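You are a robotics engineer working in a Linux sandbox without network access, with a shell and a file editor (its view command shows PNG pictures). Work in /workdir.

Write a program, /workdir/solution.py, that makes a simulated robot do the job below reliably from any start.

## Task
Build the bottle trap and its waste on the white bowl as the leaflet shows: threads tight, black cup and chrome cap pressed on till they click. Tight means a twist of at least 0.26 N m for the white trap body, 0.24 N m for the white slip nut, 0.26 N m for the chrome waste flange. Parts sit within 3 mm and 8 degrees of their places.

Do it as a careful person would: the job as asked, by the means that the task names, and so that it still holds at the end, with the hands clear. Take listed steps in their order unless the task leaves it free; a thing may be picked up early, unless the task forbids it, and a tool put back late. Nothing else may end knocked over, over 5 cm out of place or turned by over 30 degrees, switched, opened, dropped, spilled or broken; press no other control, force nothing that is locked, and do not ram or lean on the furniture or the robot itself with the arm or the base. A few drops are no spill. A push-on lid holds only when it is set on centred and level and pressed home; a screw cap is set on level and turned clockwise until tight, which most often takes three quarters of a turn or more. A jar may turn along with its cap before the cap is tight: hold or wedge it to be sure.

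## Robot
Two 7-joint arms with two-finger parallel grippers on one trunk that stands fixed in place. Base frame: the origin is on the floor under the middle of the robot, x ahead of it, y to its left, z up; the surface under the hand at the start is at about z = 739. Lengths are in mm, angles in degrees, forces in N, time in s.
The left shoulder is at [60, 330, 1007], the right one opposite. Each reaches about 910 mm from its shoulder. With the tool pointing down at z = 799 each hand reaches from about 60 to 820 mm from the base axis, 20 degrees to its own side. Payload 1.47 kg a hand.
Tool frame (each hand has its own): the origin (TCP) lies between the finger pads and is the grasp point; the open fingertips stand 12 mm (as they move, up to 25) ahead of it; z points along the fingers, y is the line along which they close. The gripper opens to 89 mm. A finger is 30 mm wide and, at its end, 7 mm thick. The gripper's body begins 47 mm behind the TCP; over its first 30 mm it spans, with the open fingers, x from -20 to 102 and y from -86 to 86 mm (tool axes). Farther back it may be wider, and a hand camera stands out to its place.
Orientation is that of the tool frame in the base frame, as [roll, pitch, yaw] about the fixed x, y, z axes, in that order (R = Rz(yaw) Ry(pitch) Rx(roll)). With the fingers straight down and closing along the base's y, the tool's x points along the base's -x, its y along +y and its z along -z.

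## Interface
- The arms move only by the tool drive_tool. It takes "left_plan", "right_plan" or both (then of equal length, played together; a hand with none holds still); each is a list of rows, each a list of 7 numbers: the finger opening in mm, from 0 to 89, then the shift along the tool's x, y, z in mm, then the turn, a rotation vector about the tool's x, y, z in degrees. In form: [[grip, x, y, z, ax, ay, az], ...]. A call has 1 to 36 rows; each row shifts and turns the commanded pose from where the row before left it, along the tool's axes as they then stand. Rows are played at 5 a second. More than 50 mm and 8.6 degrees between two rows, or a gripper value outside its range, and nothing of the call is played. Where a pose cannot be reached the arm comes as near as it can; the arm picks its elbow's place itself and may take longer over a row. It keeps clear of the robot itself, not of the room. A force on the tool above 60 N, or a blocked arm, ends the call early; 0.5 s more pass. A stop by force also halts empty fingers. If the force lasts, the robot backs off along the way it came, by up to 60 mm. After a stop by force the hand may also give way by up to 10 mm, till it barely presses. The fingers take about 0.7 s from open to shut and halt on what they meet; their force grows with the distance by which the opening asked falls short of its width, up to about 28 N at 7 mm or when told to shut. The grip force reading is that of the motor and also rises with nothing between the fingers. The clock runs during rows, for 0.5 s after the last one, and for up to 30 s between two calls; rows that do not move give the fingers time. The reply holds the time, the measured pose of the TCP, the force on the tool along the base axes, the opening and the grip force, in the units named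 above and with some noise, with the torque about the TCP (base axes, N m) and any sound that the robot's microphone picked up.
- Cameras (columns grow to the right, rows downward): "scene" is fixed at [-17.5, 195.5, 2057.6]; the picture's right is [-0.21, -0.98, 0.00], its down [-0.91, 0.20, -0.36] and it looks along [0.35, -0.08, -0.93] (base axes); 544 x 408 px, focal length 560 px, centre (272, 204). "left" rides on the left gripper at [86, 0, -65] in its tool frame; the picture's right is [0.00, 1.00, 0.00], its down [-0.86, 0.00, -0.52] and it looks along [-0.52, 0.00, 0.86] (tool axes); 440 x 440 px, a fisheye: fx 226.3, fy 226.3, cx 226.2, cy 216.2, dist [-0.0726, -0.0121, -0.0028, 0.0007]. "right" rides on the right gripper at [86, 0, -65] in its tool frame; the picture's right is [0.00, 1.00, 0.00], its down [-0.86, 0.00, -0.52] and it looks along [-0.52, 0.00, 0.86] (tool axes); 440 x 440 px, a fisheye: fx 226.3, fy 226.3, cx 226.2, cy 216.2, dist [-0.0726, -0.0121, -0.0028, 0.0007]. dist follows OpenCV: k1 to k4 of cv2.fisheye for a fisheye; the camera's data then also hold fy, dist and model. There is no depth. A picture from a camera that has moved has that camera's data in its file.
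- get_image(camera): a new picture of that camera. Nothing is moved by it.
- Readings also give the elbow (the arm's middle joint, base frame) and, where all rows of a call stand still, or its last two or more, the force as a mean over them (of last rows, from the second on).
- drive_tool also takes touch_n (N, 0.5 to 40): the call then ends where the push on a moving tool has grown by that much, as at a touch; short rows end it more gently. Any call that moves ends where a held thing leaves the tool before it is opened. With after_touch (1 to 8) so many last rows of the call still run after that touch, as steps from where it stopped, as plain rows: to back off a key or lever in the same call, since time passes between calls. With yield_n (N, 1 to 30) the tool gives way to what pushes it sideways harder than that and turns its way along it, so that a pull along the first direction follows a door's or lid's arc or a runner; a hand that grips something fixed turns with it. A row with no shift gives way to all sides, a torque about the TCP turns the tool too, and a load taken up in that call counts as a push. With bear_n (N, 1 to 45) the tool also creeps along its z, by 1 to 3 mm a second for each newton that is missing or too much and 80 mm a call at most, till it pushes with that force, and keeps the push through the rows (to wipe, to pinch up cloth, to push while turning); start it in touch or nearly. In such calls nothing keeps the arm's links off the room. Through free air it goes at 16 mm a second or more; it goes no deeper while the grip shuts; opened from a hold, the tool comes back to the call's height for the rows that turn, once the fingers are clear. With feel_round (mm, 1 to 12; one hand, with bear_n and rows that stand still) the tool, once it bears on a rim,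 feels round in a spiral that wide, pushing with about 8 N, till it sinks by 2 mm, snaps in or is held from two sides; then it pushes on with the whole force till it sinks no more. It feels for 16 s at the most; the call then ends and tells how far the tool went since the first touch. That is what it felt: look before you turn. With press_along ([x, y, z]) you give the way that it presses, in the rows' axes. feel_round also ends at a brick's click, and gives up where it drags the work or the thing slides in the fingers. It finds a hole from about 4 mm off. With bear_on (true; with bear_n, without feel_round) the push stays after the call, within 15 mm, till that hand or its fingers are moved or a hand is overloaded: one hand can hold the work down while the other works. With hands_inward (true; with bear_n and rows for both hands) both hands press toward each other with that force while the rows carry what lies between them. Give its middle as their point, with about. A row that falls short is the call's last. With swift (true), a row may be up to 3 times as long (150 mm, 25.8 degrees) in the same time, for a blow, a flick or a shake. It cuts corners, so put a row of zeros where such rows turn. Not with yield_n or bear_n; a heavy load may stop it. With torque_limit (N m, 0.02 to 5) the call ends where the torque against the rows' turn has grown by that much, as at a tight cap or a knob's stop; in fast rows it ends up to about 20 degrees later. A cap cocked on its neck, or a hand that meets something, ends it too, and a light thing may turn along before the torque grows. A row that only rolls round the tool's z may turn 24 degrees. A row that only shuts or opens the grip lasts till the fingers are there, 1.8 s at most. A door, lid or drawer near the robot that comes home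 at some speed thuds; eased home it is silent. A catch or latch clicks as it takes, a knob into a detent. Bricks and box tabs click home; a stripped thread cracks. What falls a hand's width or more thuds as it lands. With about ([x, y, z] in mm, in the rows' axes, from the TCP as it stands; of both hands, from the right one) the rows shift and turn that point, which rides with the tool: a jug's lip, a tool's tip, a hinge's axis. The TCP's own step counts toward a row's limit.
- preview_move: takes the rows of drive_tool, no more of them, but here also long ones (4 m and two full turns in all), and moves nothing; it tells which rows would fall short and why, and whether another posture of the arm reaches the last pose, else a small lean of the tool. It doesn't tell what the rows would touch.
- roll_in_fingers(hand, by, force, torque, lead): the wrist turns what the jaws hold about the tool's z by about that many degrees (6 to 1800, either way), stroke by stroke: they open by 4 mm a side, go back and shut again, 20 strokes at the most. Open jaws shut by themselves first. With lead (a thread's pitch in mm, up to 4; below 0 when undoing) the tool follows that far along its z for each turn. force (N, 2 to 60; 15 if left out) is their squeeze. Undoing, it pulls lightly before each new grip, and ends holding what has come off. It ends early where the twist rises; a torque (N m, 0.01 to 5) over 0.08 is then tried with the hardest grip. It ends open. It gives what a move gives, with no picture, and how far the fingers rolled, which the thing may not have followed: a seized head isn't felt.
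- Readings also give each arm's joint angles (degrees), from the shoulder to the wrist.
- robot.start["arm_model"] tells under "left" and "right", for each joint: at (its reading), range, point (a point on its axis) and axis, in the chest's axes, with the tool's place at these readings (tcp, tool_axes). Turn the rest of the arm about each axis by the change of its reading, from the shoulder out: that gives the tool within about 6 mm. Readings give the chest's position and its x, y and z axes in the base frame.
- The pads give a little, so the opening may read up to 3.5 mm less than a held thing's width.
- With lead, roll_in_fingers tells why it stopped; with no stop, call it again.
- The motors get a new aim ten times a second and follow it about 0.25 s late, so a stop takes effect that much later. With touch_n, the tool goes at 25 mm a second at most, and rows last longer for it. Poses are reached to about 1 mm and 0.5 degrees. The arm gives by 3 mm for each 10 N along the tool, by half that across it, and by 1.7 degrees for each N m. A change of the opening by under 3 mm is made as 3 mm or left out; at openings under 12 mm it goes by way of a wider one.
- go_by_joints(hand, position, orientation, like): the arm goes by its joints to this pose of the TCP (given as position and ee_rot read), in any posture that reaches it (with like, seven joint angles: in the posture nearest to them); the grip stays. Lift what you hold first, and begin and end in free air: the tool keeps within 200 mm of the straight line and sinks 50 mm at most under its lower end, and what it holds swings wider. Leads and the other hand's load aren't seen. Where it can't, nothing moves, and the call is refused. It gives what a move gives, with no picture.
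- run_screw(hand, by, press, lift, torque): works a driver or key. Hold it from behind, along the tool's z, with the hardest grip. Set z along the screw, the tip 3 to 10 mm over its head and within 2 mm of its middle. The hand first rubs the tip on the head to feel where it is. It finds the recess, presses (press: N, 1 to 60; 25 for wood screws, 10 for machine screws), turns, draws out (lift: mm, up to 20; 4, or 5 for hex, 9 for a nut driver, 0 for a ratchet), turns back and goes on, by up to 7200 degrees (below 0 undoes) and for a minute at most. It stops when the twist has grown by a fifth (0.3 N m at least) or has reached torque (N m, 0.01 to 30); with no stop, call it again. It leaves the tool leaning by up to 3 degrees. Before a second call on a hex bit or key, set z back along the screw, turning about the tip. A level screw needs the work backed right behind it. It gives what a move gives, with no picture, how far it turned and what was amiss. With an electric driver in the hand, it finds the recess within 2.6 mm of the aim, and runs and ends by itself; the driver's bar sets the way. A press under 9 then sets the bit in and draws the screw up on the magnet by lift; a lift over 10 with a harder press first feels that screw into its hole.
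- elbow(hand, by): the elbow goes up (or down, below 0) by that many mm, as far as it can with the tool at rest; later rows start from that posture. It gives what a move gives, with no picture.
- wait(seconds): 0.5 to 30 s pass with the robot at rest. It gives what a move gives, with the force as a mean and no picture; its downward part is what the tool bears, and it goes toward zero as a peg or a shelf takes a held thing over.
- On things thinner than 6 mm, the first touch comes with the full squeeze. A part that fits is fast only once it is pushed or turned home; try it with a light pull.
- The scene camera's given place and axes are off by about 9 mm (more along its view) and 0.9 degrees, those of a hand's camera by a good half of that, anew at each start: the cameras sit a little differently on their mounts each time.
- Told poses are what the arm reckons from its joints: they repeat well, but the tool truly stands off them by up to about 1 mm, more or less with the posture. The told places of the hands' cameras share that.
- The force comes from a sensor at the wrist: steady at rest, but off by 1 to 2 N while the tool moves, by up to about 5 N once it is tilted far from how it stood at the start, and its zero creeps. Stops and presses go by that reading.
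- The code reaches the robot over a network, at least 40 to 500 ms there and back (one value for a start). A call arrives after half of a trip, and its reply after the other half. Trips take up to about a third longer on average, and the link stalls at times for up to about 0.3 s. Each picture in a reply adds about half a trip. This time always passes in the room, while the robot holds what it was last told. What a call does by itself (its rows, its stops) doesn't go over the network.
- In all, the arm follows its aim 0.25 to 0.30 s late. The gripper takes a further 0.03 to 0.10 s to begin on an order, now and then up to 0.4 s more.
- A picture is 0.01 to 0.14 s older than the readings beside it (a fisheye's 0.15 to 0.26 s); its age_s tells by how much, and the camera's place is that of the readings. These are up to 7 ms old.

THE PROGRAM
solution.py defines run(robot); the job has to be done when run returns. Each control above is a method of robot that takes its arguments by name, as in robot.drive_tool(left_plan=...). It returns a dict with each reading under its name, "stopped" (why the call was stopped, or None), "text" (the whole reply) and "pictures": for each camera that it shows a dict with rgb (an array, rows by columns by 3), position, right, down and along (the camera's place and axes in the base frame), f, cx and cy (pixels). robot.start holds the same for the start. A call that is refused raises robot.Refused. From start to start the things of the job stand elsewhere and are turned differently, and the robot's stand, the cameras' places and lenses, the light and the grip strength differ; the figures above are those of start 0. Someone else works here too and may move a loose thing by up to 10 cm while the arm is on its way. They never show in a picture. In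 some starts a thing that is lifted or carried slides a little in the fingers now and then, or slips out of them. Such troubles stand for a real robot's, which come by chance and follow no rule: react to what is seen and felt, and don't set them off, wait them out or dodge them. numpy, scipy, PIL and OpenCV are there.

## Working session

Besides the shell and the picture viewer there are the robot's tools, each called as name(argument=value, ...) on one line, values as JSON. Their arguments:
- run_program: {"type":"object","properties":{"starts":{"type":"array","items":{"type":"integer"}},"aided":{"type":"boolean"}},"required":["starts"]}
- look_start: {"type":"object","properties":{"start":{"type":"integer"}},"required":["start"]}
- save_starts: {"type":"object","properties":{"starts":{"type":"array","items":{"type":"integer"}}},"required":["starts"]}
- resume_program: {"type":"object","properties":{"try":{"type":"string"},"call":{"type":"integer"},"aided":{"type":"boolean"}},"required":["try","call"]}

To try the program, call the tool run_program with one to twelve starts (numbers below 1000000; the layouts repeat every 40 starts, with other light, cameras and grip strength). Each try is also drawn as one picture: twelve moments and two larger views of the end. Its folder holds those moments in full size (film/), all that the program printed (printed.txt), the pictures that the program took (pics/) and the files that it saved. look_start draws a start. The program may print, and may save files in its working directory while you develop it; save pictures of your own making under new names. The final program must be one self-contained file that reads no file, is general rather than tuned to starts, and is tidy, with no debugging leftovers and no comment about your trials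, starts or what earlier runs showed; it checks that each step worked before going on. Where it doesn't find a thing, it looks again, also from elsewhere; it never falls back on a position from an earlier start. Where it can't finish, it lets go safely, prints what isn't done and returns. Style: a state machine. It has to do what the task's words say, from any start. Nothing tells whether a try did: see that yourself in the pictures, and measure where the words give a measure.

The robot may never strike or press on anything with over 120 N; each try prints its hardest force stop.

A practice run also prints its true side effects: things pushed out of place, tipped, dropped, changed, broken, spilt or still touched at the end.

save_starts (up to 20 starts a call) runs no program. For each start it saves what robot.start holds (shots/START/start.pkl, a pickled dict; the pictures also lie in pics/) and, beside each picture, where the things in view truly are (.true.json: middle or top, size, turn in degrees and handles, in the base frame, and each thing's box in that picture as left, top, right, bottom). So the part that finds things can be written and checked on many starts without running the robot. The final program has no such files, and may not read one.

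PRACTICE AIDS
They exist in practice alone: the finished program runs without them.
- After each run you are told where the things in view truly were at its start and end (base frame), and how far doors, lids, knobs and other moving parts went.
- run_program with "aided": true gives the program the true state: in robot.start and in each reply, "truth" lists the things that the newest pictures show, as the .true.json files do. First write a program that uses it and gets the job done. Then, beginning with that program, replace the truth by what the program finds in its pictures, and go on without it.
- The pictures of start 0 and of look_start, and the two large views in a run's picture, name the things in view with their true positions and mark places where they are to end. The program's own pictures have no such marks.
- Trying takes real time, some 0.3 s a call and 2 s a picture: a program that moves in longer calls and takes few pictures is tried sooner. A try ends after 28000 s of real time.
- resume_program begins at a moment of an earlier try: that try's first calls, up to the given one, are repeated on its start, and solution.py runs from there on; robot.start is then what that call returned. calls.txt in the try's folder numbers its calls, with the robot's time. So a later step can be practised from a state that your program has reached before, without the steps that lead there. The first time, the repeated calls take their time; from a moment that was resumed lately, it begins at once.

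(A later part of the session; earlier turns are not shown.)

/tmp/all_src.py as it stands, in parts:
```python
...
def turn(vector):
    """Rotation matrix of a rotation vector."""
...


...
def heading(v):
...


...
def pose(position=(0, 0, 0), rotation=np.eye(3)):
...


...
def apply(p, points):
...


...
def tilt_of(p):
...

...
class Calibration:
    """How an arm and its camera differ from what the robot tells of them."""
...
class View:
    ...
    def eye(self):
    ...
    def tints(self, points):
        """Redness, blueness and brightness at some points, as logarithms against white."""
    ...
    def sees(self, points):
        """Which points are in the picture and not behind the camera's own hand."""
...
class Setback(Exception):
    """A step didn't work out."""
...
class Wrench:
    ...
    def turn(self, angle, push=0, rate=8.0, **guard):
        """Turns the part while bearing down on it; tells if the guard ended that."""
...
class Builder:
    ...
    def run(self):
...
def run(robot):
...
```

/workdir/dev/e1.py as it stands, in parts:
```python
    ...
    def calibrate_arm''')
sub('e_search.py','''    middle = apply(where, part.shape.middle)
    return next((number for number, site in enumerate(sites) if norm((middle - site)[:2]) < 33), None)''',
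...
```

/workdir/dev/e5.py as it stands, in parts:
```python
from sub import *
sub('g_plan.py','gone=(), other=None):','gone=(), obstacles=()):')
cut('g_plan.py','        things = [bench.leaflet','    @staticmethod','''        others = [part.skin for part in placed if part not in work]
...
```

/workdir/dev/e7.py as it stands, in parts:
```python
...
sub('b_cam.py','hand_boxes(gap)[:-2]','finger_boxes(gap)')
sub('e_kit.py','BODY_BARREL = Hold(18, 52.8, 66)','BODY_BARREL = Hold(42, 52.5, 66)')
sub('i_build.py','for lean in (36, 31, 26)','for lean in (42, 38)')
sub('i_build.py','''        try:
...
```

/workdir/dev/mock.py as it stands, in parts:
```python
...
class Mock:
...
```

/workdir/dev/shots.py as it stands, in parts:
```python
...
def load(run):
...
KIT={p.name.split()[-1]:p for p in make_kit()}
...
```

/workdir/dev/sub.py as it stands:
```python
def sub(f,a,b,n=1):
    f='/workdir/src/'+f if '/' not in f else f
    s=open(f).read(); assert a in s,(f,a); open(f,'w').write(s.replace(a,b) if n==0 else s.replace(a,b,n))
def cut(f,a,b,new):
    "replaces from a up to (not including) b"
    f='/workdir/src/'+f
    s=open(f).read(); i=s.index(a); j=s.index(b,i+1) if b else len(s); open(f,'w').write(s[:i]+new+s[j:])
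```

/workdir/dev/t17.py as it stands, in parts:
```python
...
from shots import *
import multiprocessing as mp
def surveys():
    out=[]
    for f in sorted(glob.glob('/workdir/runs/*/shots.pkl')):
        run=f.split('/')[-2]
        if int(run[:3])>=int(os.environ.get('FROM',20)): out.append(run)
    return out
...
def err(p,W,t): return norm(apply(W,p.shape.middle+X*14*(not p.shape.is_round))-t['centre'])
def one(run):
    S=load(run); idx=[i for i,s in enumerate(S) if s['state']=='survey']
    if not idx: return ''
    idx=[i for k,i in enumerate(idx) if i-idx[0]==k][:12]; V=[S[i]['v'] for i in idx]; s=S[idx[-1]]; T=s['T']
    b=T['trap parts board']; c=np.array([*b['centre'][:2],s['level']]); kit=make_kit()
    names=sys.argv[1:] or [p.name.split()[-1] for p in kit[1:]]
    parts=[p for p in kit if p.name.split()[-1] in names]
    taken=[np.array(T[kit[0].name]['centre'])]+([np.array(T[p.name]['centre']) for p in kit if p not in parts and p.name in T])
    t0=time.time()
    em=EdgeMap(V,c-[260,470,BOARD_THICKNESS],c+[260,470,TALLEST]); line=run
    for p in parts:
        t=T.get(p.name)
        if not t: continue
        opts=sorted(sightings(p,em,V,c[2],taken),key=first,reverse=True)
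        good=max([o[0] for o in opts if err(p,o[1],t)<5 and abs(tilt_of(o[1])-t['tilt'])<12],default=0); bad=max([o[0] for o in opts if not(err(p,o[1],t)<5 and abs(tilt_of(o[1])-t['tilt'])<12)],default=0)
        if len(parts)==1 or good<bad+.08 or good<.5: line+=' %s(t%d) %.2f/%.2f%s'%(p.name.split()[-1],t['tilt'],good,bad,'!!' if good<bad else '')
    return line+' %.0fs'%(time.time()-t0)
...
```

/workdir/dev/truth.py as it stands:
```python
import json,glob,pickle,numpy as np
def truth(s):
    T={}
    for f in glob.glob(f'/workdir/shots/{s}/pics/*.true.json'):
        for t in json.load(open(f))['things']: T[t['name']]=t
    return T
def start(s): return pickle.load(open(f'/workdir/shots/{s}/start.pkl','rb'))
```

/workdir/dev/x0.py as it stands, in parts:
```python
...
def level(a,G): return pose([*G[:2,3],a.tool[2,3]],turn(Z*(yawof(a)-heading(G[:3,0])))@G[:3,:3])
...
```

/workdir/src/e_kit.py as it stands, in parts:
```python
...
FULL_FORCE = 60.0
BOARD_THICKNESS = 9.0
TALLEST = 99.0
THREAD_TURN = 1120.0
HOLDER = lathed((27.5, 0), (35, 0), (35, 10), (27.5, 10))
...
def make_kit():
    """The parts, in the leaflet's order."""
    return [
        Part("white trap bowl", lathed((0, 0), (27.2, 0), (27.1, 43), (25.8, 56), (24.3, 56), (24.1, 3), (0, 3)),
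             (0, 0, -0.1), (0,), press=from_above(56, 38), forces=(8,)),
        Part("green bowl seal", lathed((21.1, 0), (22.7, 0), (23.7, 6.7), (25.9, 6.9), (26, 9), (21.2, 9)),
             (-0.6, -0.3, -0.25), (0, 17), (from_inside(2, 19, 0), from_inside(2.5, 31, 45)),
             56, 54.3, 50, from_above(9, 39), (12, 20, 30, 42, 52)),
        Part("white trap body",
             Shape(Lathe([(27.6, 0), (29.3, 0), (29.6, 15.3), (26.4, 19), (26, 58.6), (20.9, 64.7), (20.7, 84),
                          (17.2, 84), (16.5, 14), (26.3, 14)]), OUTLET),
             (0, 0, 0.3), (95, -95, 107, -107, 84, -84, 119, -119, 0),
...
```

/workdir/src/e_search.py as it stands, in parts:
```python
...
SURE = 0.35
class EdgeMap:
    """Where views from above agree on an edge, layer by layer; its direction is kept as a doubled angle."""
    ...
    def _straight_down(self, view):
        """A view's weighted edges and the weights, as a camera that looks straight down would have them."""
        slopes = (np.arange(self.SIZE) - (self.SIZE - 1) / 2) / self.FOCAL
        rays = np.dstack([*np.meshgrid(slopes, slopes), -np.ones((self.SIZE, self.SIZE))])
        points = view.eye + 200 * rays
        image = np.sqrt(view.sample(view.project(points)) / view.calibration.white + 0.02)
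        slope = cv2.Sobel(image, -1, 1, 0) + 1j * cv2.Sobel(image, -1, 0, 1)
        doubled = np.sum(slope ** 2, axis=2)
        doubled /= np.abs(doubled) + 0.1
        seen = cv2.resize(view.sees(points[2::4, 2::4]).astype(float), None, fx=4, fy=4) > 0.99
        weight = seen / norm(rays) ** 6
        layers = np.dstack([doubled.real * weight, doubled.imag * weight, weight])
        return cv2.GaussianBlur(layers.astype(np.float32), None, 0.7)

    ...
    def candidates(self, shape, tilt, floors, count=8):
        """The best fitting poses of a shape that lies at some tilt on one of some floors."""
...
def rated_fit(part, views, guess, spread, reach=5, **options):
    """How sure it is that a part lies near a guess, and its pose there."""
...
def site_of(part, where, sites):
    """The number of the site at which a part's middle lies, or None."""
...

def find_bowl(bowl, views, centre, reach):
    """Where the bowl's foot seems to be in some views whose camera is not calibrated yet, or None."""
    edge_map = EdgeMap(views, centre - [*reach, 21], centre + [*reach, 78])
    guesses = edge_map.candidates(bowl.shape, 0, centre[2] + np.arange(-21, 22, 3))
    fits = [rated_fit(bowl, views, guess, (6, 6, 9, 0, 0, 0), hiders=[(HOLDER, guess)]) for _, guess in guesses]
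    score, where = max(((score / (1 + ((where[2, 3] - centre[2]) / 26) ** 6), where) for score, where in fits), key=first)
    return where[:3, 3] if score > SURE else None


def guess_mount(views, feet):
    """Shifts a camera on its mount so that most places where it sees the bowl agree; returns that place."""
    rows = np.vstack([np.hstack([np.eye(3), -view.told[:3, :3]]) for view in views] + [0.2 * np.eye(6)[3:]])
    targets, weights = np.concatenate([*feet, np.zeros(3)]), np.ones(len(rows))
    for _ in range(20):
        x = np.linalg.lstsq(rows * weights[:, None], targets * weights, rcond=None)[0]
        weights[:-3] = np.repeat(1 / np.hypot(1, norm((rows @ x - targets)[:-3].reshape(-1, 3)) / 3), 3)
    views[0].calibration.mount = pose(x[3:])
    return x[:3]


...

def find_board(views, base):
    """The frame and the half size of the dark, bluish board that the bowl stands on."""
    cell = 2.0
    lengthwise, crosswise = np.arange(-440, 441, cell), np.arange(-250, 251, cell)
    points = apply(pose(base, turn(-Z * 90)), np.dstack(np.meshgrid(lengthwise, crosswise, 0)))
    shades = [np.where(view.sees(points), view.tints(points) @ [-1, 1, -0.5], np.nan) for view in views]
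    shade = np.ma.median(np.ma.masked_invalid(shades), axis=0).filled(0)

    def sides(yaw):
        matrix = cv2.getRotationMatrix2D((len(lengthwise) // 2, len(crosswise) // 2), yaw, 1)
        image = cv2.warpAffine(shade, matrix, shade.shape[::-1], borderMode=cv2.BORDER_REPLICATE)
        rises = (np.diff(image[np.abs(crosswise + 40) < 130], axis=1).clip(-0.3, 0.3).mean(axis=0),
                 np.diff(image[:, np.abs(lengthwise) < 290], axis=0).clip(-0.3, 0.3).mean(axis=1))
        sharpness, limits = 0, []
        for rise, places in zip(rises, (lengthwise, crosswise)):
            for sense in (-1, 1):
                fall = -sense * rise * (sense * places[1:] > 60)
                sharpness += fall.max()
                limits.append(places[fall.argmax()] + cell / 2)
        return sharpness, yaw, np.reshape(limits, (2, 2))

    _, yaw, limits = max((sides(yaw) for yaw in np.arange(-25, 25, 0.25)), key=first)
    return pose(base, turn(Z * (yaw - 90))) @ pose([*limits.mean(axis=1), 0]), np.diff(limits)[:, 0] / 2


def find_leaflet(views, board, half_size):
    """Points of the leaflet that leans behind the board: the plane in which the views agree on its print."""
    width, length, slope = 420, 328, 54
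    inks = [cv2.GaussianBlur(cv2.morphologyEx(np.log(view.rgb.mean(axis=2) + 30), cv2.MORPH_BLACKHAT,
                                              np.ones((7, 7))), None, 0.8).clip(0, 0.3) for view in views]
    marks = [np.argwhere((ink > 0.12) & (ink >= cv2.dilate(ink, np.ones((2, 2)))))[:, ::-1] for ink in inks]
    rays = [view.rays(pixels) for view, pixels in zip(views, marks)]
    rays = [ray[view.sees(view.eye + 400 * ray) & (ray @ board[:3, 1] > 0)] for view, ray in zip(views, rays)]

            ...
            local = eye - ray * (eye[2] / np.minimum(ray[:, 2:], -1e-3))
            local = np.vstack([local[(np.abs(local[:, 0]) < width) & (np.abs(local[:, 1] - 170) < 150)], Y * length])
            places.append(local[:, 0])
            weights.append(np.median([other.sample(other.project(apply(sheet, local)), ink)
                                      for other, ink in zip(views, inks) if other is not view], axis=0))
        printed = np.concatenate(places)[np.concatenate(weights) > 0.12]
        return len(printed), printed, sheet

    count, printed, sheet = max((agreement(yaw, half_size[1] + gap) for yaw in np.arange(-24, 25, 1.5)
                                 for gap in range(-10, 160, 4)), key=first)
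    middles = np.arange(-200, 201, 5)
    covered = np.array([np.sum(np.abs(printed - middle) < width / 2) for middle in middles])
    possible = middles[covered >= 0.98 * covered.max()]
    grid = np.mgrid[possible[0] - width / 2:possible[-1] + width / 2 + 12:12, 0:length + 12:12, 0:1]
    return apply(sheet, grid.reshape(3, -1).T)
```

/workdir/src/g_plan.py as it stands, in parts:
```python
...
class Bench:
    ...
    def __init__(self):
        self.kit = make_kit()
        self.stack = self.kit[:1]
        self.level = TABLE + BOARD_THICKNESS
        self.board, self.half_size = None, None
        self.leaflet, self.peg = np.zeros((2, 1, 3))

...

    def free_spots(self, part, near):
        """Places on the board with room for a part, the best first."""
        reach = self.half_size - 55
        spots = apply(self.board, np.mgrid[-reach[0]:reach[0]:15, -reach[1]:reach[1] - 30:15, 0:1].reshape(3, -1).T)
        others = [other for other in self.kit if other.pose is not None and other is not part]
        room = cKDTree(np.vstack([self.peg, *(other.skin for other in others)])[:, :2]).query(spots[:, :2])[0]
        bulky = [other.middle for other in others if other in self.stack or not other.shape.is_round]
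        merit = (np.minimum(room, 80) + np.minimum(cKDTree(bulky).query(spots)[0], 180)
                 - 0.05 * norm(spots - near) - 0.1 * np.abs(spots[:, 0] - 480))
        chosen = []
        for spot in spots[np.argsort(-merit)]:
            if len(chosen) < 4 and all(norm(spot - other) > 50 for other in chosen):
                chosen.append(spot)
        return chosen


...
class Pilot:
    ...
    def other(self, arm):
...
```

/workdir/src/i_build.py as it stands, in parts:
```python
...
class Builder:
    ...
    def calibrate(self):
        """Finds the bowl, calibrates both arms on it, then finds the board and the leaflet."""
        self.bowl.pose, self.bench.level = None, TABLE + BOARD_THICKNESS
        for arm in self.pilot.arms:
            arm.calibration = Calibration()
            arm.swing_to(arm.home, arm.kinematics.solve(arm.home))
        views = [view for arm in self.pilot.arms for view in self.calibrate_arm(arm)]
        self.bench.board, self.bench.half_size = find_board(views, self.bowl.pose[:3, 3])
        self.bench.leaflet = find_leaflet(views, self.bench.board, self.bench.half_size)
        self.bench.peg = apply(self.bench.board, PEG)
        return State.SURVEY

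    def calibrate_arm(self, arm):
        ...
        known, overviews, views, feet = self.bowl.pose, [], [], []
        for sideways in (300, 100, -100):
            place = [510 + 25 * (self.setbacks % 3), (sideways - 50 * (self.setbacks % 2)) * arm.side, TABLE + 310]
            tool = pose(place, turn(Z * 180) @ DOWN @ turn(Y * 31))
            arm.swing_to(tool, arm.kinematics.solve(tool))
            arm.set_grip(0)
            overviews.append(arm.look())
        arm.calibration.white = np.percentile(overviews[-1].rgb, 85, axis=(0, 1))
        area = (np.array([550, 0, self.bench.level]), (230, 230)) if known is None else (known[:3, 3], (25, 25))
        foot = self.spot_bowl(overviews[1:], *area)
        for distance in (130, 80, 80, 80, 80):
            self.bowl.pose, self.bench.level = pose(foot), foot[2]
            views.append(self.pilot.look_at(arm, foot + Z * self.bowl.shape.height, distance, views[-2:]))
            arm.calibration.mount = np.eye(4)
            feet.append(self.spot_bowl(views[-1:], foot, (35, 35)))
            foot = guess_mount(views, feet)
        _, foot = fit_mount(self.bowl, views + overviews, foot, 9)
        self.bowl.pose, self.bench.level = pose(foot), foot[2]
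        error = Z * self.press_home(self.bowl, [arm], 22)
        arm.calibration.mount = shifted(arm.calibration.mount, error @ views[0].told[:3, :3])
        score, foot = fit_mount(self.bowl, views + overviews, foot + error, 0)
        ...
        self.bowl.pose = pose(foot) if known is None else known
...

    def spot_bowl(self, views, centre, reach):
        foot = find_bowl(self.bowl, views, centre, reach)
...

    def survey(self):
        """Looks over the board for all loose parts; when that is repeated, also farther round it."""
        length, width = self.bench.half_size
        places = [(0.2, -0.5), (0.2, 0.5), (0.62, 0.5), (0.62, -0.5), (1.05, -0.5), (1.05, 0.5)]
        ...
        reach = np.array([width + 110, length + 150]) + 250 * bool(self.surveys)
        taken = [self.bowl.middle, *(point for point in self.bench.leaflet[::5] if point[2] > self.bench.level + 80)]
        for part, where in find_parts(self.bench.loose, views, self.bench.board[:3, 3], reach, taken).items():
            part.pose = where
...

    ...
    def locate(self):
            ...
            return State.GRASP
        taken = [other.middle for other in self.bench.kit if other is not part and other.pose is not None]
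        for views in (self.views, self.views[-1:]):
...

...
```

View /workdir/dev/v.png

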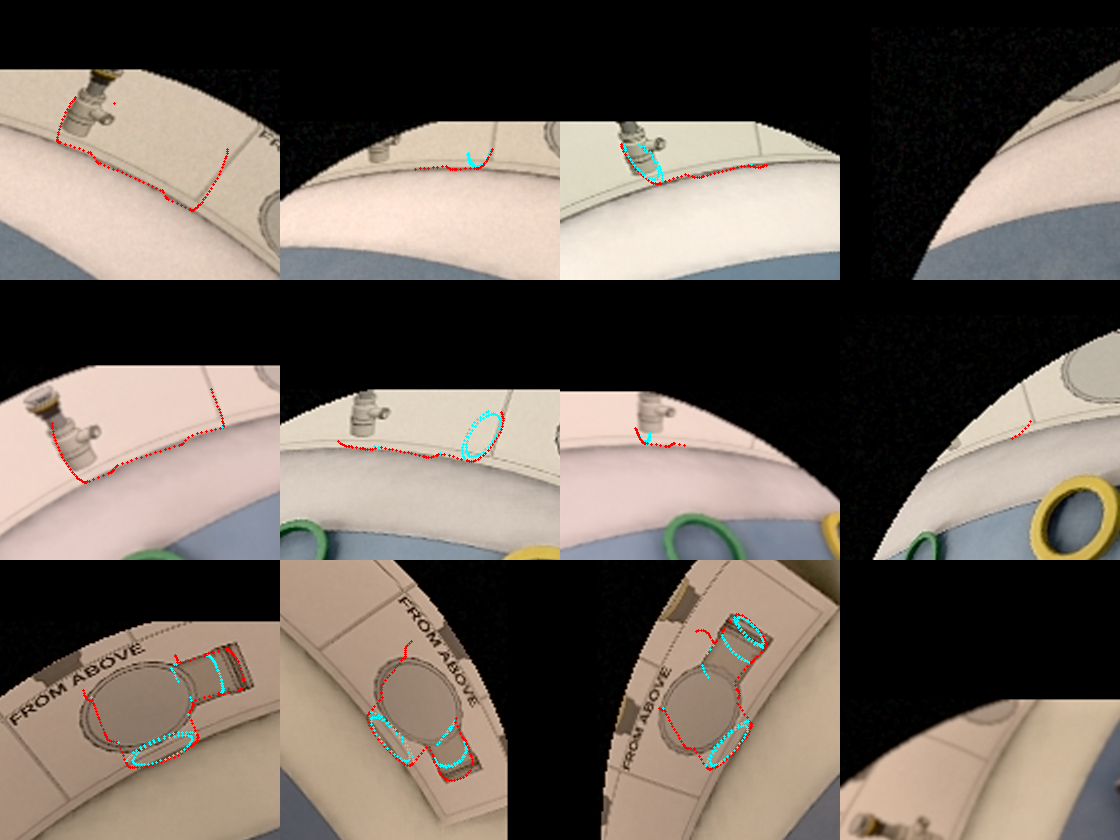

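```bash
cd /workdir/dev && export OMP_NUM_THREADS=1; PYTHONPATH=. python3 - <<'EOF'
from sub import *
f='e_search.py'
sub(f,'''        """A view's weighted edges and the weights, as a camera that looks straight down would have them."""
''','''        """A view's weighted edges and the weights, as if it looked straight down; long lines are left out."""
''')
sub(f,'''        seen = cv2.resize(''','''        lines = cv2.HoughLinesP(np.uint8(np.abs(doubled) > 0.5), 1, 0.01, 90, minLineLength=110, maxLineGap=1)
        seen = cv2.resize(''')
sub(f,'''        layers = np.dstack([doubled.real * weight, doubled.imag * weight, weight])
''','''        doubled *= cv2.polylines(weight.copy(), [] if lines is None else lines.reshape(-1, 2, 2), False, 0, 4)
        layers = np.dstack([doubled.real, doubled.imag, weight])
''')
sub('/workdir/dev/t17.py','''    t0=time.time()
''','''    t0=time.time(); L=mock.Mock(int(run.split('start')[1])%40).leaf; taken+=[q for q in L[::5] if q[2]>c[2]+45]
''')
sub('/workdir/dev/t17.py','import multiprocessing as mp','import multiprocessing as mp, mock')
sub('/workdir/dev/t17.py','if not(err(p,o[1],t)<5 and abs(tilt_of(o[1])-t[\'tilt\'])<12)]','if err(p,o[1],t)>30]')
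sub('/workdir/dev/t17.py','err(p,o[1],t)<5','err(p,o[1],t)<7')
EOF
python3 t18.py 022_start31 024_start6 | cut -c1-200;  time FROM=22 python3 t17.py body
```

```text
022_start31 [('0.76', 5, 85), ('0.76', 5, 85), ('0.66', 509, 86), ('0.58', 10, 81), ('0.50', 514, 116), ('0.49', 2, 111)]
[('0.20', 9), ('0.17', 436), ('0.17', 355), ('0.16', 659), ('0.16', 409), ('0.16', 507), ('0.15', 337), ('0.15', 346), ('0.15', 574), ('0.15', 348), ('0.15', 313), ('0.14', 430), ('0.14', 413), ('0.14
[('0.19', 17), ('0.19', 382), ('0.18', 511), ('0.17', 399), ('0.17', 453), ('0.17', 425), ('0.16', 656), ('0.16', 519), ('0.15', 582), ('0.15', 337), ('0.15', 284), ('0.15', 341), ('0.15', 346), ('0.1
024_start6 [('0.88', 0, 94), ('0.88', 0, 94), ('0.88', 0, 94), ('0.54', 202, 93), ('0.46', 11, 92), ('0.44', 31, 110)]
[('0.20', 3), ('0.17', 608), ('0.16', 624), ('0.16', 668), ('0.15', 637), ('0.15', 541), ('0.15', 302), ('0.14', 345), ('0.14', 364), ('0.14', 202), ('0.14', 637), ('0.14', 424), ('0.14', 586), ('0.13
[('0.20', 12), ('0.18', 682), ('0.17', 637), ('0.16', 619), ('0.15', 523), ('0.15', 203), ('0.15', 406), ('0.15', 443), ('0.15', 298), ('0.15', 299), ('0.14', 212), ('0.14', 291), ('0.14', 599), ('0.1
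022_start0 body(t95) 0.81/0.40 8s; 022_start1 body(t95) 0.82/0.63 8s; 022_start13 body(t93) 0.84/0.57 8s; 022_start17 body(t95) 0.87/0.64 9s; 022_start22 body(t95) 0.86/0.66 9s; 022_start24 body(t104) 0.87/0.53 8s; 022_start28 body(t95) 0.90/0.60 9s; 022_start3 body(t105) 0.86/0.61 9s; 022_start31 body(t85) 0.76/0.66 8s; 022_start36 body(t108) 0.71/0.34 7s; 022_start6 body(t95) 0.87/0.61 9s; 022_start9 body(t95) 0.86/0.48 9s; 024_start0 body(t95) 0.81/0.63 9s; 024_start1 body(t95) 0.83/0.61 9s; 024_start13 body(t93) 0.81/0.54 8s; 024_start21 body(t95) 0.82/0.45 9s; 024_start22 body(t95) 0.85/0.67 8s; 024_start24 body(t104) 0.88/0.39 8s; 024_start28 body(t95) 0.90/0.59 8s; 024_start3 body(t105) 0.87/0.63 8s; 024_start31 body(t85) 0.82/0.32 8s; 024_start36 body(t108) 0.69/0.48 7s; 024_start6 body(t95) 0.88/0.54 8s; 024_start9 body(t95) 0.84/0.46 8s
real	1m41.282s
user	3m15.096s
sys	0m5.083s
```

View /workdir/dev/v.png

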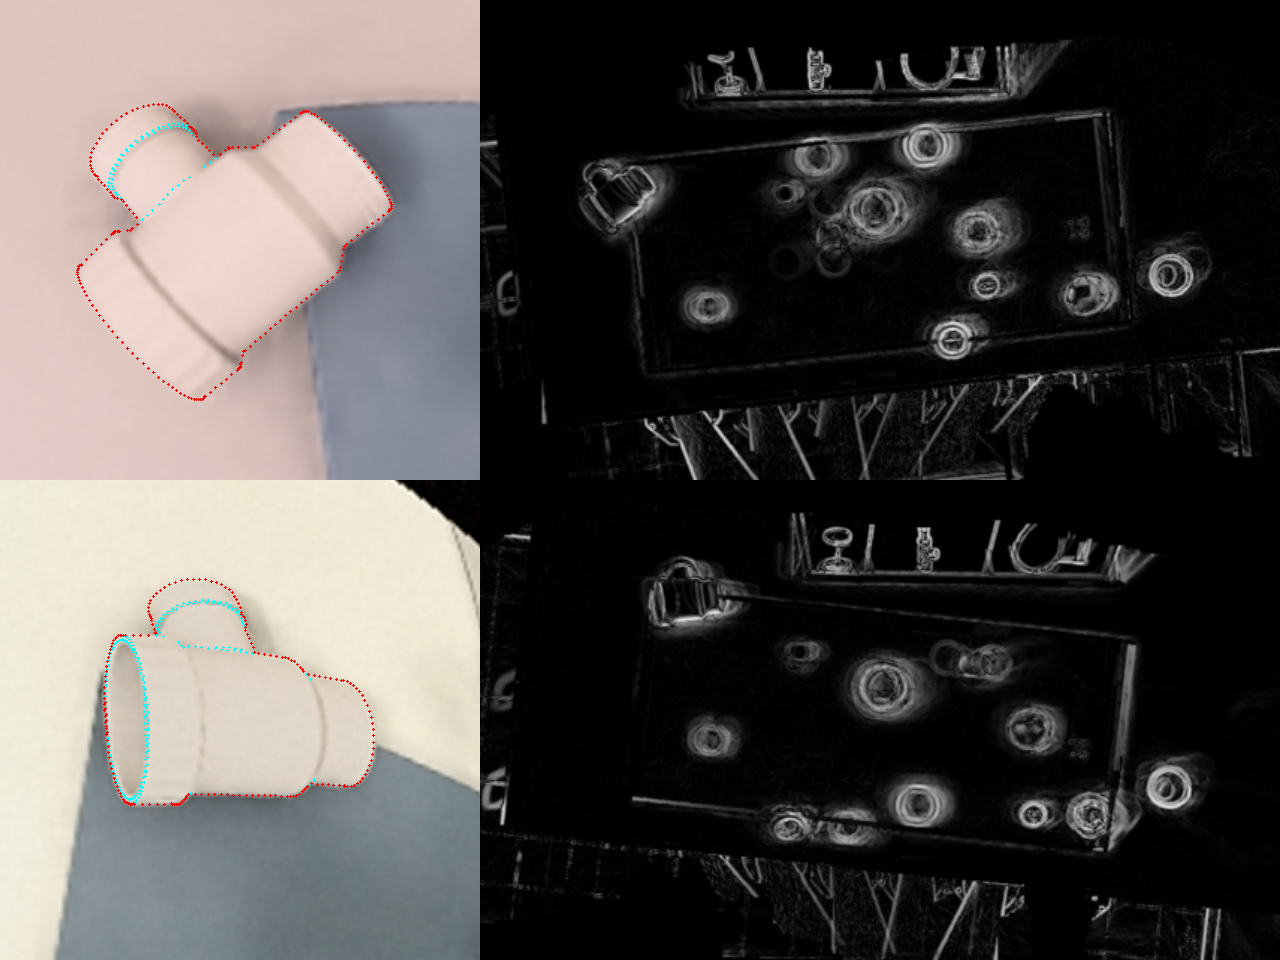

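```bash
cd /workdir/dev && export OMP_NUM_THREADS=1; grep -n "half_size" ../src/*.py *.py | cut -c1-170; PYTHONPATH=. python3 - <<'EOF'
from sub import *
f='e_search.py'
cut(f,'def find_board','def find_leaflet','''def find_board(views, level):
    """The pose of the dark, bluish board at some level."""
    cell = 4
    points = np.dstack(np.meshgrid(np.arange(20, 1060, cell), np.arange(-600, 600, cell), level))
    shades = [np.where(view.sees(points), view.tints(points) @ [-1, 1, -0.5], np.nan) for view in views]
    shade = np.ma.median(np.ma.masked_invalid(shades), axis=0).filled(np.nan)
    slopes = cv2.GaussianBlur(np.nan_to_num(np.dstack(np.gradient(shade))).clip(-0.25, 0.25), None, 1.2)
    offsets = np.dstack(np.meshgrid(np.arange(-280, 281, cell), np.arange(-368, 369, cell), 0))

    def fitted(yaw):
        inside = np.all(np.abs(offsets @ turn(Z * yaw))[..., :2] < BOARD_HALF, axis=2)
        scores = cv2.matchTemplate(np.float32(slopes), np.dstack(np.gradient(np.float32(inside))), cv2.TM_CCORR)
        corner = np.unravel_index(scores.argmax(), scores.shape)
        return scores.max(), pose(points[corner] - offsets[0, 0], turn(Z * yaw))

    return max(map(fitted, np.arange(-112, -68, 0.4)), key=first)[1]


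''')
sub(f,'def find_leaflet(views, board, half_size):','def find_leaflet(views, board):')
sub(f,'half_size[1] + gap','BOARD_HALF[1] + gap')
sub('e_kit.py','BOARD_THICKNESS = 9.0\n','BOARD_HALF = np.array([320.0, 150.0])\nBOARD_THICKNESS = 9.0\nBOWL_ON_BOARD = 45 * Y\n')
f='g_plan.py'
sub(f,'self.board, self.half_size = None, None','self.board = None')
sub(f,'self.half_size','BOARD_HALF',0)
sub(f,'''    def free_spots(''','''    def sites(self, parts):
        """The places that the leaflet and some parts take up."""
        sheet = self.leaflet[self.leaflet[:, 2] > self.level + 45]
        return [*sheet[::3], *(part.middle for part in parts if part.pose is not None)]

    def free_spots(''')
f='i_build.py'
sub(f,'''        self.bench.board, self.bench.half_size = find_board(views, self.bowl.pose[:3, 3])
        self.bench.leaflet = find_leaflet(views, self.bench.board, self.bench.half_size)
''','''        self.bench.board = pose(self.bowl.pose[:3, 3], find_board(views, self.bench.level)[:3, :3]) @ pose(-BOWL_ON_BOARD)
        self.bench.leaflet = find_leaflet(views, self.bench.board)
''')
sub(f,'''        area = (np.array([550, 0, self.bench.level]), (230, 230)) if known is None else (known[:3, 3], (25, 25))
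        foot = self.spot_bowl(overviews[1:], *area)
''','''        foot = apply(find_board(overviews, self.bench.level), BOWL_ON_BOARD) if known is None else known[:3, 3]
''')
sub(f,'''            feet.append(self.spot_bowl(views[-1:], foot, (35, 35)))
''','''            feet.append(find_bowl(self.bowl, views[-1], foot))
            if feet[-1] is None:
                raise Setback("the bowl isn't to be seen")
''')
cut(f,'    def spot_bowl','    def survey','')
sub(f,'length, width = self.bench.half_size','length, width = BOARD_HALF')
sub(f,'''        taken = [self.bowl.middle, *(point for point in self.bench.leaflet[::5] if point[2] > self.bench.level + 80)]
''','''        taken = self.bench.sites([self.bowl])
''')
sub(f,'taken = [other.middle for other in self.bench.kit if other is not part and other.pose is not None]','taken = self.bench.sites(other for other in self.bench.kit if other is not part)')
f='e_search.py'
cut(f,'def find_bowl','def guess_mount','''def find_bowl(bowl, view, near):
    """Where the bowl's foot seems to be in a view whose camera is not calibrated yet, or None."""
    edge_map = EdgeMap([view], near - [35, 35, 24], near + [35, 35, 81])
    fits = [rated_fit(bowl, [view], guess, (6, 6, 9, 0, 0, 0), hiders=[(HOLDER, guess)])
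            for _, guess in edge_map.candidates(bowl.shape, 0, near[2] + np.arange(-24, 25, 3))]
    score, where = max(((score / (1 + ((where[2, 3] - near[2]) / 30) ** 6), where) for score, where in fits), key=first)
    return where[:3, 3] if score > SURE else None


''')
sub('/workdir/dev/t17.py',"if err(p,o[1],t)>30]","if err(p,o[1],t)>30 and site_of(p,o[1],taken) is None]")
EOF
cat > t20.py <<'EOF'
# board and first bowl look, uncalibrated
from t17 import *
def one(run):
    S=load(run); V=[s['v'] for s in S[:4]]; T=S[min(20,len(S)-1)]['T']; b=np.array(T['white trap bowl']['centre'])-Z*28
    r=[i for i,s in enumerate(S) if s['arm']=='right' and s['state']=='calibrate']
    if not r or run=='024_start21': W2=np.eye(4)
    else: W2=find_board([S[i]['v'] for i in (0,1,r[0],r[1])],b[2])
    c=Calibration(); c.white=np.percentile(V[2].rgb,85,axis=(0,1))
    for v in V: v.calibration=c
    t0=time.time(); W=find_board(V[:3],748); f=apply(W,BOWL_ON_BOARD); dt=time.time()-t0; g=find_bowl(KIT['bowl'],V[3],f)
    return '%s %s %s yaw %.1f'%(run[2:].replace('start',''),np.round(f-b).astype(int),g is not None and np.round(g-b).astype(int),heading(W2[:3,0])-T['trap parts board']['yaw'])
with mp.Pool(2) as P: print('; '.join(P.map(one,surveys(),1)))
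EOF
time python3 t20.py
```

```text
../src/e_search.py:213:def find_leaflet(views, board, half_size):
../src/e_search.py:235:    count, printed, sheet = max((agreement(yaw, half_size[1] + gap) for yaw in np.arange(-24, 25, 1.5)
../src/g_plan.py:26:        self.board, self.half_size = None, None
../src/g_plan.py:50:        on_board = np.all(np.abs(apply(inverse(self.board), points)[..., :2]) < self.half_size, axis=-1)
../src/g_plan.py:55:        reach = self.half_size - 55
../src/i_build.py:63:        self.bench.board, self.bench.half_size = find_board(views, self.bowl.pose[:3, 3])
../src/i_build.py:64:        self.bench.leaflet = find_leaflet(views, self.bench.board, self.bench.half_size)
../src/i_build.py:108:        length, width = self.bench.half_size
mock.py:20:        s.board=pose([*b['centre'][:2],s.foot[2]],turn(Z*b['yaw'])); s.w=Bench(); s.w.board=s.board; s.w.half_size=np.array([319,149.]); s.w.level=s.foot[2]
replay.py:8:    B.bench.level=s['level']; B.bench.board=shifted(M.board,Z*(s['level']-M.board[2,3])); B.bench.half_size=np.array([319,149.]); B.bench.leaflet=M.leaf
t12.py:5:    B.bench.board,B.bench.half_size=find_board(V,B.bowl.pose[:3,3]); B.bench.leaflet=find_leaflet(V,B.bench.board,B.bench.half_size)
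t13.py:5:    B.bench.board,B.bench.half_size=find_board(V,B.bowl.pose[:3,3]); B.bench.leaflet=find_leaflet(V,B.bench.board,B.bench.half_size)
t13.py:7:    print('on board',apply(inverse(B.bench.board),[B.part.middle,apply(B.part.pose,Z*84),B.part.pose[:3,3]]),B.bench.half_size, B.part.pose[:3,0],S[-1]['T']['whi
t15.py:5:    b.level=M.foot[2]; b.board=M.board; b.half_size=np.array([319,149.]); b.leaflet=M.leaf; b.peg=apply(b.board,PEG)
0_1 [1 1 2] [3 0 2] yaw 0.2; 0_13 [ 1 -6 -6] [1 4 3] yaw 0.4; 0_24 [  3   5 -10] [ 3 -3 -1] yaw -1.0; 0_3 [ 3  7 -4] [ 1 -6  5] yaw -0.2; 2_0 [-2  5  0] [-7  2 -2] yaw 0.0; 2_1 [-3  5  2] [-2  3  2] yaw -0.2; 2_13 [ 1 -2 -6] [-2 -2  1] yaw 0.8; 2_17 [ 5  4 -3] [3 1 2] yaw 0.2; 2_22 [  3   9 -10] [ 0  4 -3] yaw 0.2; 2_24 [  3   5 -10] [ 3  4 -2] yaw -1.0; 2_28 [1 6 3] [ 3  1 -1] yaw 0.4; 2_3 [ 3  7 -4] [6 3 5] yaw -0.2; 2_31 [-7  1 -3] [-4  4  6] yaw 0.0; 2_36 [ 7  5 -1] [ 1  4 -5] yaw -0.2; 2_6 [ 4 -4 -3] [-1  1 -7] yaw -0.4; 2_9 [ 2 14 -8] [ 0  8 -9] yaw 0.2; 3_1 [-3  5  2] [-2  3  1] yaw 89.0; 3_3 [ 3  8 -4] [5 4 4] yaw 83.0; 3_31 [-7  1 -3] [-4  4  4] yaw 84.0; 3_6 [ 5 -5 -3] [ 0  0 -7] yaw 96.0; 4_0 [-2  5  0] [-6  2 -2] yaw 0.0; 4_1 [-3  5  2] [-2  3  2] yaw -0.2; 4_13 [ 1 -2 -6] [-2 -2  1] yaw 0.8; 4_21 [ 3  4 -8] [  1  24 -24] yaw 91.0; 4_22 [  3   9 -10] [ 1  4 -3] yaw 0.2; 4_24 [  3   4 -10] [ 3  3 -2] yaw -1.0; 4_28 [1 6 3] [3 1 0] yaw 0.0; 4_3 [ 3  8 -4] [6 4 4] yaw -0.2; 4_31 [-7  1 -3] [-4  4  5] yaw 0.0; 4_36 [ 6  5 -1] [ 0  5 -5] yaw -0.2; 4_6 [ 5 -5 -3] [ 0  0 -9] yaw -0.4; 4_9 [ 2 14 -8] [ 0  8 -9] yaw 0.2
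real	0m21.982s
user	0m41.582s
sys	0m1.472s
```

```bash
cd /workdir/dev && export OMP_NUM_THREADS=1; (FROM=24 python3 t17.py > /tmp/t17.txt 2>&1 &) ; cd ..; awk '/== set_on washer/,/== inspect washer/' runs/024_start6/log.txt | cut -c1-150 | grep -v "go<" | head -32; for n in 1 22 36 3; do echo; awk '/== set_on washer/,/== check washer|== recover/' runs/024_start$n/log.txt | cut -c1-110 | grep -E "lower<|bear<|press_home<" | head -14; done
```

```text
== set_on washer 332 553s real 1102
   fit see_load washer 0.78 moved [-0.  0.  0.] true [638.0, 27.0, 965.0] z208 yaw84 t1 err [-0.4  0.1  0.9] t0.4 yaw30
   fit see_load washer 0.80 moved [ 0.  -0.   0.3] true [638.0, 27.0, 965.0] z208 yaw84 t1 err [-0.3 -0.   1.2] t1.1 yaw30
   fit see_load washer 0.80 moved [ 0.  -0.   0.3] true [638.0, 27.0, 965.0] z208 yaw84 t1 err [-0.3 -0.   1.2] t1.2 yaw30
   support 0.72 [ 0.2  0.3 -0. ] true [639.0, 27.0, 897.0] z97 yaw99 t2 err [-0.5  0.   0.3] t0.0 yaw0
    . 338 561s l set_on<run 3 [636.1  32.4 978. ] F [-1.5 -0.1 -0.6] Tz 0.16 g 19.1  j3=2
    . 339 563s l lower<set_on 3 [636.2  32.7 972.6] F [-1.5  0.1  0.3] Tz 0.16 g 19.1  j3=3 stopped in row 3 (left hand): TOUCH
    . 340 564s l bear<set_on 3 [635.5  32.7 971.5] F [-0.5 -0.2  9.4] Tz 0.13 g 19.7  j3=3
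    . 341 566s l bear<set_on 3 [635.9  33.  972.5] F [-0.8  0.   1.2] Tz 0.13 g 19.7  j3=3
    . 342 567s l set_grip<let_go 1 [636.5  32.6 973.2] F [-0.9  0.3  2.6] Tz 0.16 g 0.0  j3=3
    . 343 568s l back_out<let_go 3 [ 635.7   33.1 1006.9] F [-1.3 -0.2 -0.9] Tz 0.15 g 0.0  j3=2
== press washer 343 568s real 1136
    . 344 570s l set_grip<go 1 [ 635.7   33.1 1006.8] F [-1.4 -0.2 -1. ] Tz 0.16 g 36.0  j3=2
    . 347 574s l press_home<press 1 [638.9  26.9 999.6] F [-0.3  0.1 -0.2] Tz 0.01 g 36.0  j3=1
    . 348 577s l press_home<press 31 [638.6  26.6 966.9] F [-0.6 -0.5  0.6] Tz 0.01 g 36.0  j3=1 stopped in row 13 (left hand): TOUCH
    . 349 578s l bear<press_home 3 [638.   27.  966.3] F [-0.1 -0.9  9.4] Tz -0.02 g 36.8  j3=1
    . 350 580s l bear<press_home 3 [639.1  28.7 964.6] F [ 2.4 -0.1 18.1] Tz -0.03 g 37.7  j3=1
    . 351 582s l bear<press_home 5 [638.1  27.2 965.8] F [0.7 0.4 1.9] Tz 0.01 g 35.7  j3=1
    . 352 583s l back_out<press_home 3 [637.6  27.2 975.7] F [-0.6 -0.3  0. ] Tz 0.00 g 35.1  j3=1 stopped in row 1 (left hand): the held thing left t
    . 353 584s l back_out<press_home 3 [ 638.3   26.8 1003.7] F [ 0.3 -0.4 -0.3] Tz 0.01 g 35.1  j3=1
   pressed washer 54.9 clicks 0
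PRESS: the blue cone washer stands 54.9 mm off its place
== recover washer 353 584s real 1175
== inspect washer 353 584s real 1175

    . 385 720s l lower<set_on 3 [530.4  78.6 967.8] F [0.9 0.2 1. ] Tz 0.11 g 19.6  j3=1 stopped in row 3 (lef
    . 386 721s l bear<set_on 2 [530.   78.7 966.6] F [ 1.1 -0.6  9.7] Tz 0.11 g 20.0  j3=1
    . 387 722s l bear<set_on 2 [530.1  78.4 966.5] F [ 1.4 -0.1  1.2] Tz 0.13 g 19.6  j3=1
    . 394 734s l press_home<press 1 [532.6  84.8 994.3] F [ 0.9  0.  -0.1] Tz -0.01 g 36.0  j3=6
    . 395 742s l press_home<press 32 [533.8  84.8 904.8] F [0.8 0.2 0.1] Tz 0.00 g 36.0  j3=1 stopped in row 3
    . 396 743s l bear<press_home 3 [532.6  85.9 904.2] F [1.4 0.8 8.8] Tz -0.04 g 36.4  j3=1
    . 397 744s l bear<press_home 3 [532.9  85.9 903.7] F [ 0.3  1.5 21. ] Tz 0.01 g 38.0  j3=1
    . 398 746s l bear<press_home 5 [533.   84.9 904.6] F [ 1.1 -0.2  1.9] Tz -0.01 g 36.0  j3=1 stopped in row
    . 399 747s l bear<press_home 1 [533.1  84.9 904.7] F [0.9 0.  2.1] Tz 0.00 g 36.0  j3=1

    . 421 670s r lower<set_on 3 [487.2 -76.9 978.3] F [-0.1  0.  -0.5] Tz 0.00 g 19.3  j3=5 stopped in row 3 (
    . 422 672s r bear<set_on 3 [486.5 -78.2 972.5] F [0.6 0.2 4.1] Tz 0.00 g 20.3  j3=5
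    . 423 672s r bear<set_on 1 [486.3 -77.1 972.3] F [0.1 0.  0.3] Tz -0.03 g 20.0  j3=5
    . 429 680s r press_home<press 1 [ 492.1  -77.4 1006.1] F [-0.3  0.3 -0.6] Tz 0.04 g 36.0  j3=-3
    . 430 687s r press_home<press 32 [492.4 -76.8 916. ] F [-0.1 -0.1  0.1] Tz 0.04 g 36.0  j3=-2 stopped in r
    . 431 688s r bear<press_home 3 [492.3 -77.3 915.6] F [-0.5  0.6  9. ] Tz 0.05 g 36.4  j3=-2
    . 432 690s r bear<press_home 3 [492.3 -77.5 915.2] F [-0.3 -0.6 21. ] Tz 0.12 g 37.6  j3=-2
    . 433 691s r bear<press_home 5 [492.3 -77.1 915.9] F [0.  0.3 1.9] Tz 0.05 g 36.0  j3=-2

    . 400 789s r lower<set_on 3 [579.3  -7.2 970.4] F [0.4 0.3 3.3] Tz 0.05 g 19.6  j3=2
    . 401 791s r bear<set_on 2 [577.6  -7.5 964.4] F [1.  0.6 4.8] Tz 0.04 g 20.4  j3=2
    . 402 792s r bear<set_on 1 [579.   -7.  964.8] F [0.5 0.2 1.5] Tz 0.06 g 20.4  j3=2
    . 408 802s r press_home<press 1 [577.8  -1.8 997.8] F [0.5 0.3 0.3] Tz 0.01 g 36.0  j3=-2
    . 409 810s r press_home<press 32 [578.   -1.7 907.6] F [0.4 0.  0.9] Tz 0.01 g 36.0  j3=-1 stopped in row 
    . 410 811s r bear<press_home 3 [577.7  -2.1 907.3] F [ 1.1  0.5 10.7] Tz 0.00 g 36.4  j3=-1
    . 411 814s r bear<press_home 3 [578.3  -2.5 907.1] F [ 0.   0.5 22.7] Tz 0.01 g 34.4  j3=-1
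    . 412 816s r bear<press_home 5 [577.6  -2.3 907.4] F [0.6 0.5 2.4] Tz 0.01 g 36.8  j3=-1 stopped in row 5 
    . 413 817s r bear<press_home 1 [577.5  -2.3 907.5] F [0.5 0.4 0.8] Tz 0.01 g 36.8  j3=-1

    . 503 971s l lower<set_on 3 [668.1  70.5 972.8] F [-1.5  2.7  3.6] Tz -0.02 g 19.6  j3=3
    . 504 973s l bear<set_on 3 [667.9  70.8 971.6] F [-1.5  3.  12. ] Tz 0.00 g 19.6  j3=3
    . 505 974s l bear<set_on 3 [667.7  70.8 972.6] F [-1.1  2.4  2.9] Tz 0.00 g 19.6  j3=3
    . 511 984s l press_home<press 1 [ 670.    66.2 1000.3] F [0.1 0.9 0.3] Tz 0.00 g 36.0  j3=0
    . 512 987s l press_home<press 32 [670.1  66.2 970. ] F [-0.1  0.9  0.2] Tz 0.00 g 36.0  j3=0 stopped in ro
    . 513 988s l bear<press_home 3 [668.4  66.9 960.8] F [0.  0.8 0.4] Tz 0.00 g 36.0  j3=0
    . 514 993s l press_home<press 18 [670.2  65.8 910. ] F [-1.3  0.9  3.9] Tz -0.01 g 36.4  j3=1
```

```bash
cd /workdir/dev && cat mock.py | cut -c1-220; cat allmock.sh; cat /tmp/t17.txt
```

```text
import lib
from lib import *
from truth import truth,start
import traceback
def true_pose(p,t,bench):
    c=np.array(t['centre']); sh=p.shape
    if 'body' in p.name:
        Rs=[turn(Z*t['yaw'])@turn(Y*10)@turn(X*t['tilt']*s) for s in (1,-1)]; R=Rs[(int(c[0])+int(os.environ.get("FLIP",0)))%2]
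        W=pose(c-R@[14,0,42],R)
    elif t['tilt']<3: return pose([c[0],c[1],t['foot_top_z'][0]])
    else:
        Ws=[pose(c-(R:=turn(Z*y)@turn(X*t['tilt']))@sh.middle,R) for y in range(0,360,10)]
        W=max(Ws,key=lambda W:(lambda s:(s[:,2]-bench.floor(s)).min())(apply(W,sh.skin)))
    s=apply(W,sh.skin); return shifted(W,-Z*min(0,(s[:,2]-bench.floor(s)).min()))
class Mock:
    class Refused(Exception): pass
    def __init__(s,n):
        s.start=start(n); s.r=dict(s.start); s.t=0; s.calls=0; s.pics=0; T=truth(n); s.T=T
        s.foot=np.array(T['white trap bowl']['centre'])-Z*28; b=T['trap parts board']
        s.board=pose([*b['centre'][:2],s.foot[2]],turn(Z*b['yaw'])); s.w=Bench(); s.w.board=s.board; s.w.half_size=np.array([319,149.]); s.w.level=s.foot[2]
        s.P={p.name:true_pose(p,T[p.name],s.w) for p in s.w.kit}
        l=T.get('trap leaflet') or dict(centre=apply(s.board,[0,300,0]),yaw=b['yaw'])
        g=np.mgrid[-222:223:12,0:340:12,0:1].reshape(3,-1).T
        s.leaf=apply(pose([*l['centre'][:2],s.foot[2]-9],turn(Z*l['yaw']))@pose([0,-96,0],turn(X*54)),g)
    def bind(s,B):
        s.B=B; s.aim={a.name:a.told_tool for a in B.pilot.arms}; s.A={a.name:a for a in B.pilot.arms}
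    def put(s,h,P,q,stop=None,F=0,tq=0):
        s.r=dict(s.r); s.calls+=1; s.t+=.7
        s.r.update({h+'_position':P[:3,3].tolist(),h+'_ee_rot':Rotation.from_matrix(P[:3,:3]).as_euler('xyz',degrees=True).tolist(),h+'_joint angles':q.tolist(),'stopped':stop,'text':'heard: snap' if F>25 else '',h+'_con
    def wait(s,seconds): s.t+=.7; s.calls+=1; return dict(s.r,stopped=None)
    def get_image(s,camera):
        s.pics+=1; s.calls+=1; P=s.A[camera].told_tool; p=dict(s.start['pictures'][camera]); R=P[:3,:3]
        p.update(position=apply(P,CAMERA),right=R@Y,down=R@[-.857,0,-.515],along=R@[-.515,0,.857]); return dict(text='',pictures={camera:p})
    def go_by_joints(s,hand,position,orientation,like):
        P=pose(position,Rotation.from_euler('xyz',orientation,degrees=True).as_matrix()); s.aim[hand]=P; s.t+=1+np.abs(like-s.A[hand].joints).max()/60; return s.put(hand,P,np.array(like))
    def depth(s,a,P):
        B=s.B; p=B.part; st=B.state
        if a is not B.arm: return 16-norm((apply(P,[-14,0,fingertip(43)-1])-s.foot)[:2]) if st=='screw' and p is B.body else -9
        if st=='set_on' and a.load: return s.foot[2]+p.rest-(P@a.load.in_tool)[2,3] if norm((P@a.load.in_tool)[:2,3]-s.foot[:2])<5 else -9
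        if st in('set_down','finish') and a.load: return s.foot[2]-apply(P@a.load.in_tool,p.shape.skin)[:,2].min()
        if st in('press','calibrate'):
            p=p or B.bowl; return s.foot[2]+p.home+p.shape.height-(apply(P,[-12,0,fingertip(a.gap)-3])[2]-3)
        return -9
    def drive_tool(s,left_plan=None,right_plan=None,touch_n=None,torque_limit=None,**kw):
        h='left' if left_plan else 'right'; a=s.A[h]; q=a.joints; stop=None; tq=0; ang=0
        assert len(left_plan or right_plan)<=36
        for row in left_plan or right_plan:
            assert norm(np.array(row[1:4]))<=50 and (norm(np.array(row[4:]))<=8.6 or (row[1:6]==[0]*5 and abs(row[6])<=24)),row
            old=s.aim[h]; s.aim[h]=P=old@pose(row[1:4],turn(row[4:])); s.t+=max(.2,norm(np.array(row[1:4]))/25*bool(touch_n)); g=row[0]
            k=a.kinematics; st=k.strain; k.strain=lambda j:0; q2=k.solve(P,q); del k.strain
            if q2 is None: print('  UNREACH',s.B.state,h,P[:3,3]); q2=q
            if np.any(q2<k.low) or np.any(q2>k.high): print('  LIMIT',s.B.state,q2)
            q=q2; ang+=wrap(heading(old[:3,1])-heading(P[:3,1]))
            if s.B.state=='screw' and a is s.B.arm and g==0 and not s.pointing: tq=.03+max(0,s.B.part.turned+ang-1130)*.05
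            if touch_n and s.depth(a,P)>0: stop='as was asked'; break
            if torque_limit and tq>torque_limit: stop='asked'; break
        d=max(0,s.depth(a,P)); P=shifted(P,Z*d*(1 if stop else .945))
        if stop: s.aim[h]=P; d=0
        if g==0 and s.r[h+'_finger_gap']>0:
            g=s.width.get(h,0)
        s.r[h+'_finger_gap']=g
        return s.put(h,P,q,stop,d*2.2,tq)
def main(n,verbose=False):
    M=Mock(n); M.pointing=False; L=vars(lib)
    L['find_bowl']=lambda *a:M.foot.copy(); L['guess_mount']=lambda *a:M.foot.copy(); L['fit_mount']=lambda *a:(.9,M.foot.copy())
    L['find_board']=lambda *a:(M.board,np.array([319,149.])); L['find_leaflet']=lambda *a:M.leaf
    L['find_outlet']=lambda *a:(.9,heading(B.body.pose[:3,0])); L['find_parts']=lambda parts,*a:{p:M.P[p.name] if p.pose is None else p.pose for p in parts}
    L['refine']=L['rated_fit']=lambda p,v,g,*a,**k:(.9,g); L['fit_pose']=lambda p,v,g,*a,**k:(g,.9)
    B=Builder(M); M.bind(B); notes=[]; M.width={}
    def has(a,hold):
        if a.grip==0: M.width[a.name]=M.r[a.name+'_finger_gap']=a.link.readings[a.name+'_finger_gap']=hold.width
        return True
    Arm.has=has
    def route(room,starts,ends):
        starts,ends=list(starts),list(ends)
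        try: return Pilot._route(room,starts,ends)
        except Setback:
            if verbose:
                a=room.arm; print('ROUTE',B.state,'from',a.tool[:3,3],a.joints,'clear',room.clearance(a.tool,a.joints),'foot',M.foot)
                for n,l in (('start',starts),('end',ends)):
                    for d,P,q in l[:8]: print('   ',n,d,P[:3,3],q)
            raise
    B.pilot._route=route
    ch=B.pilot.best
    def best(room,*a,**k):
        c,r=ch(room,*a,**k)
        if sys._getframe(1).f_code.co_name in('screw_body','plan_wedge'): notes.append('-' if r is None else 'W%.0f/%.1f/d%.0f'%(angle_between(r[:3,2],-Z),c,room.arm.side*wrap(heading(room.arm.outward(M.foot))-heading(r[
        return c,r
    B.pilot.best=best
    for st in State:
        def w(name=st.name.lower(),f=getattr(B,st.name.lower())):
            if name=='choose' and len(B.bench.stack)>=int(os.environ.get('STOP',99)): B.bench.stack=B.bench.kit; return None
            B.state=name; t0=time.process_time(); c0=M.calls; s0=M.t
            if not B.arm.load: M.width={}
            try: r=f()
            except Setback as e:
                if verbose: traceback.print_exc(limit=-5)
                notes.append(f'!{name}({B.part and B.part.name.split()[-1]}): {e}'); raise
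            finally:
                if verbose: print(name,B.part and B.part.name,B.arm.name,'cpu %.1f calls %d t %.0f'%(time.process_time()-t0,M.calls-c0,M.t-s0))
            if name=='grasp': l=B.arm.load; notes.append('%s:%s%d%s'%(B.part.name.split()[-1],B.arm.name[0],angle_between(l.grasp[:3,2],-Z)*np.sign(l.grasp[2,0])+.01,'*' if r is State.SET_DOWN else ''))
            return r
        setattr(B,st.name.lower(),w)
    t0=time.process_time(); L['print']=lambda *a:None
    B.run()
    seen=[]; [seen.append(x) for x in notes if x not in seen]
    print(n,'OK' if not B.bench.loose else 'FAIL','cpu %.0f t %.0f calls %d pics %d'%(time.process_time()-t0,M.t,M.calls,M.pics),' '.join(seen),flush=True)
    return B,M
if __name__=='__main__':
    v='-v' in sys.argv
    for n in sys.argv[1:]:
        if n!='-v': main(int(n),v)
cd /workdir/dev; export OMP_NUM_THREADS=1
python3 mock.py $(seq 0 2 39) > /tmp/m1 2>&1 &
python3 mock.py $(seq 1 2 39) > /tmp/m2 2>&1; wait
cat /tmp/m1 /tmp/m2 | sort -n | sed -E 's/ (seal|pipe|nut|cup|gasket|flange|catcher|cap):[lr]0( |$)/ /g; s/ (seal|pipe|nut|cup|gasket|flange|catcher|cap):[lr]0( |$)/ /g; s/washer:[lr]45 //' | cut -c1-420
```

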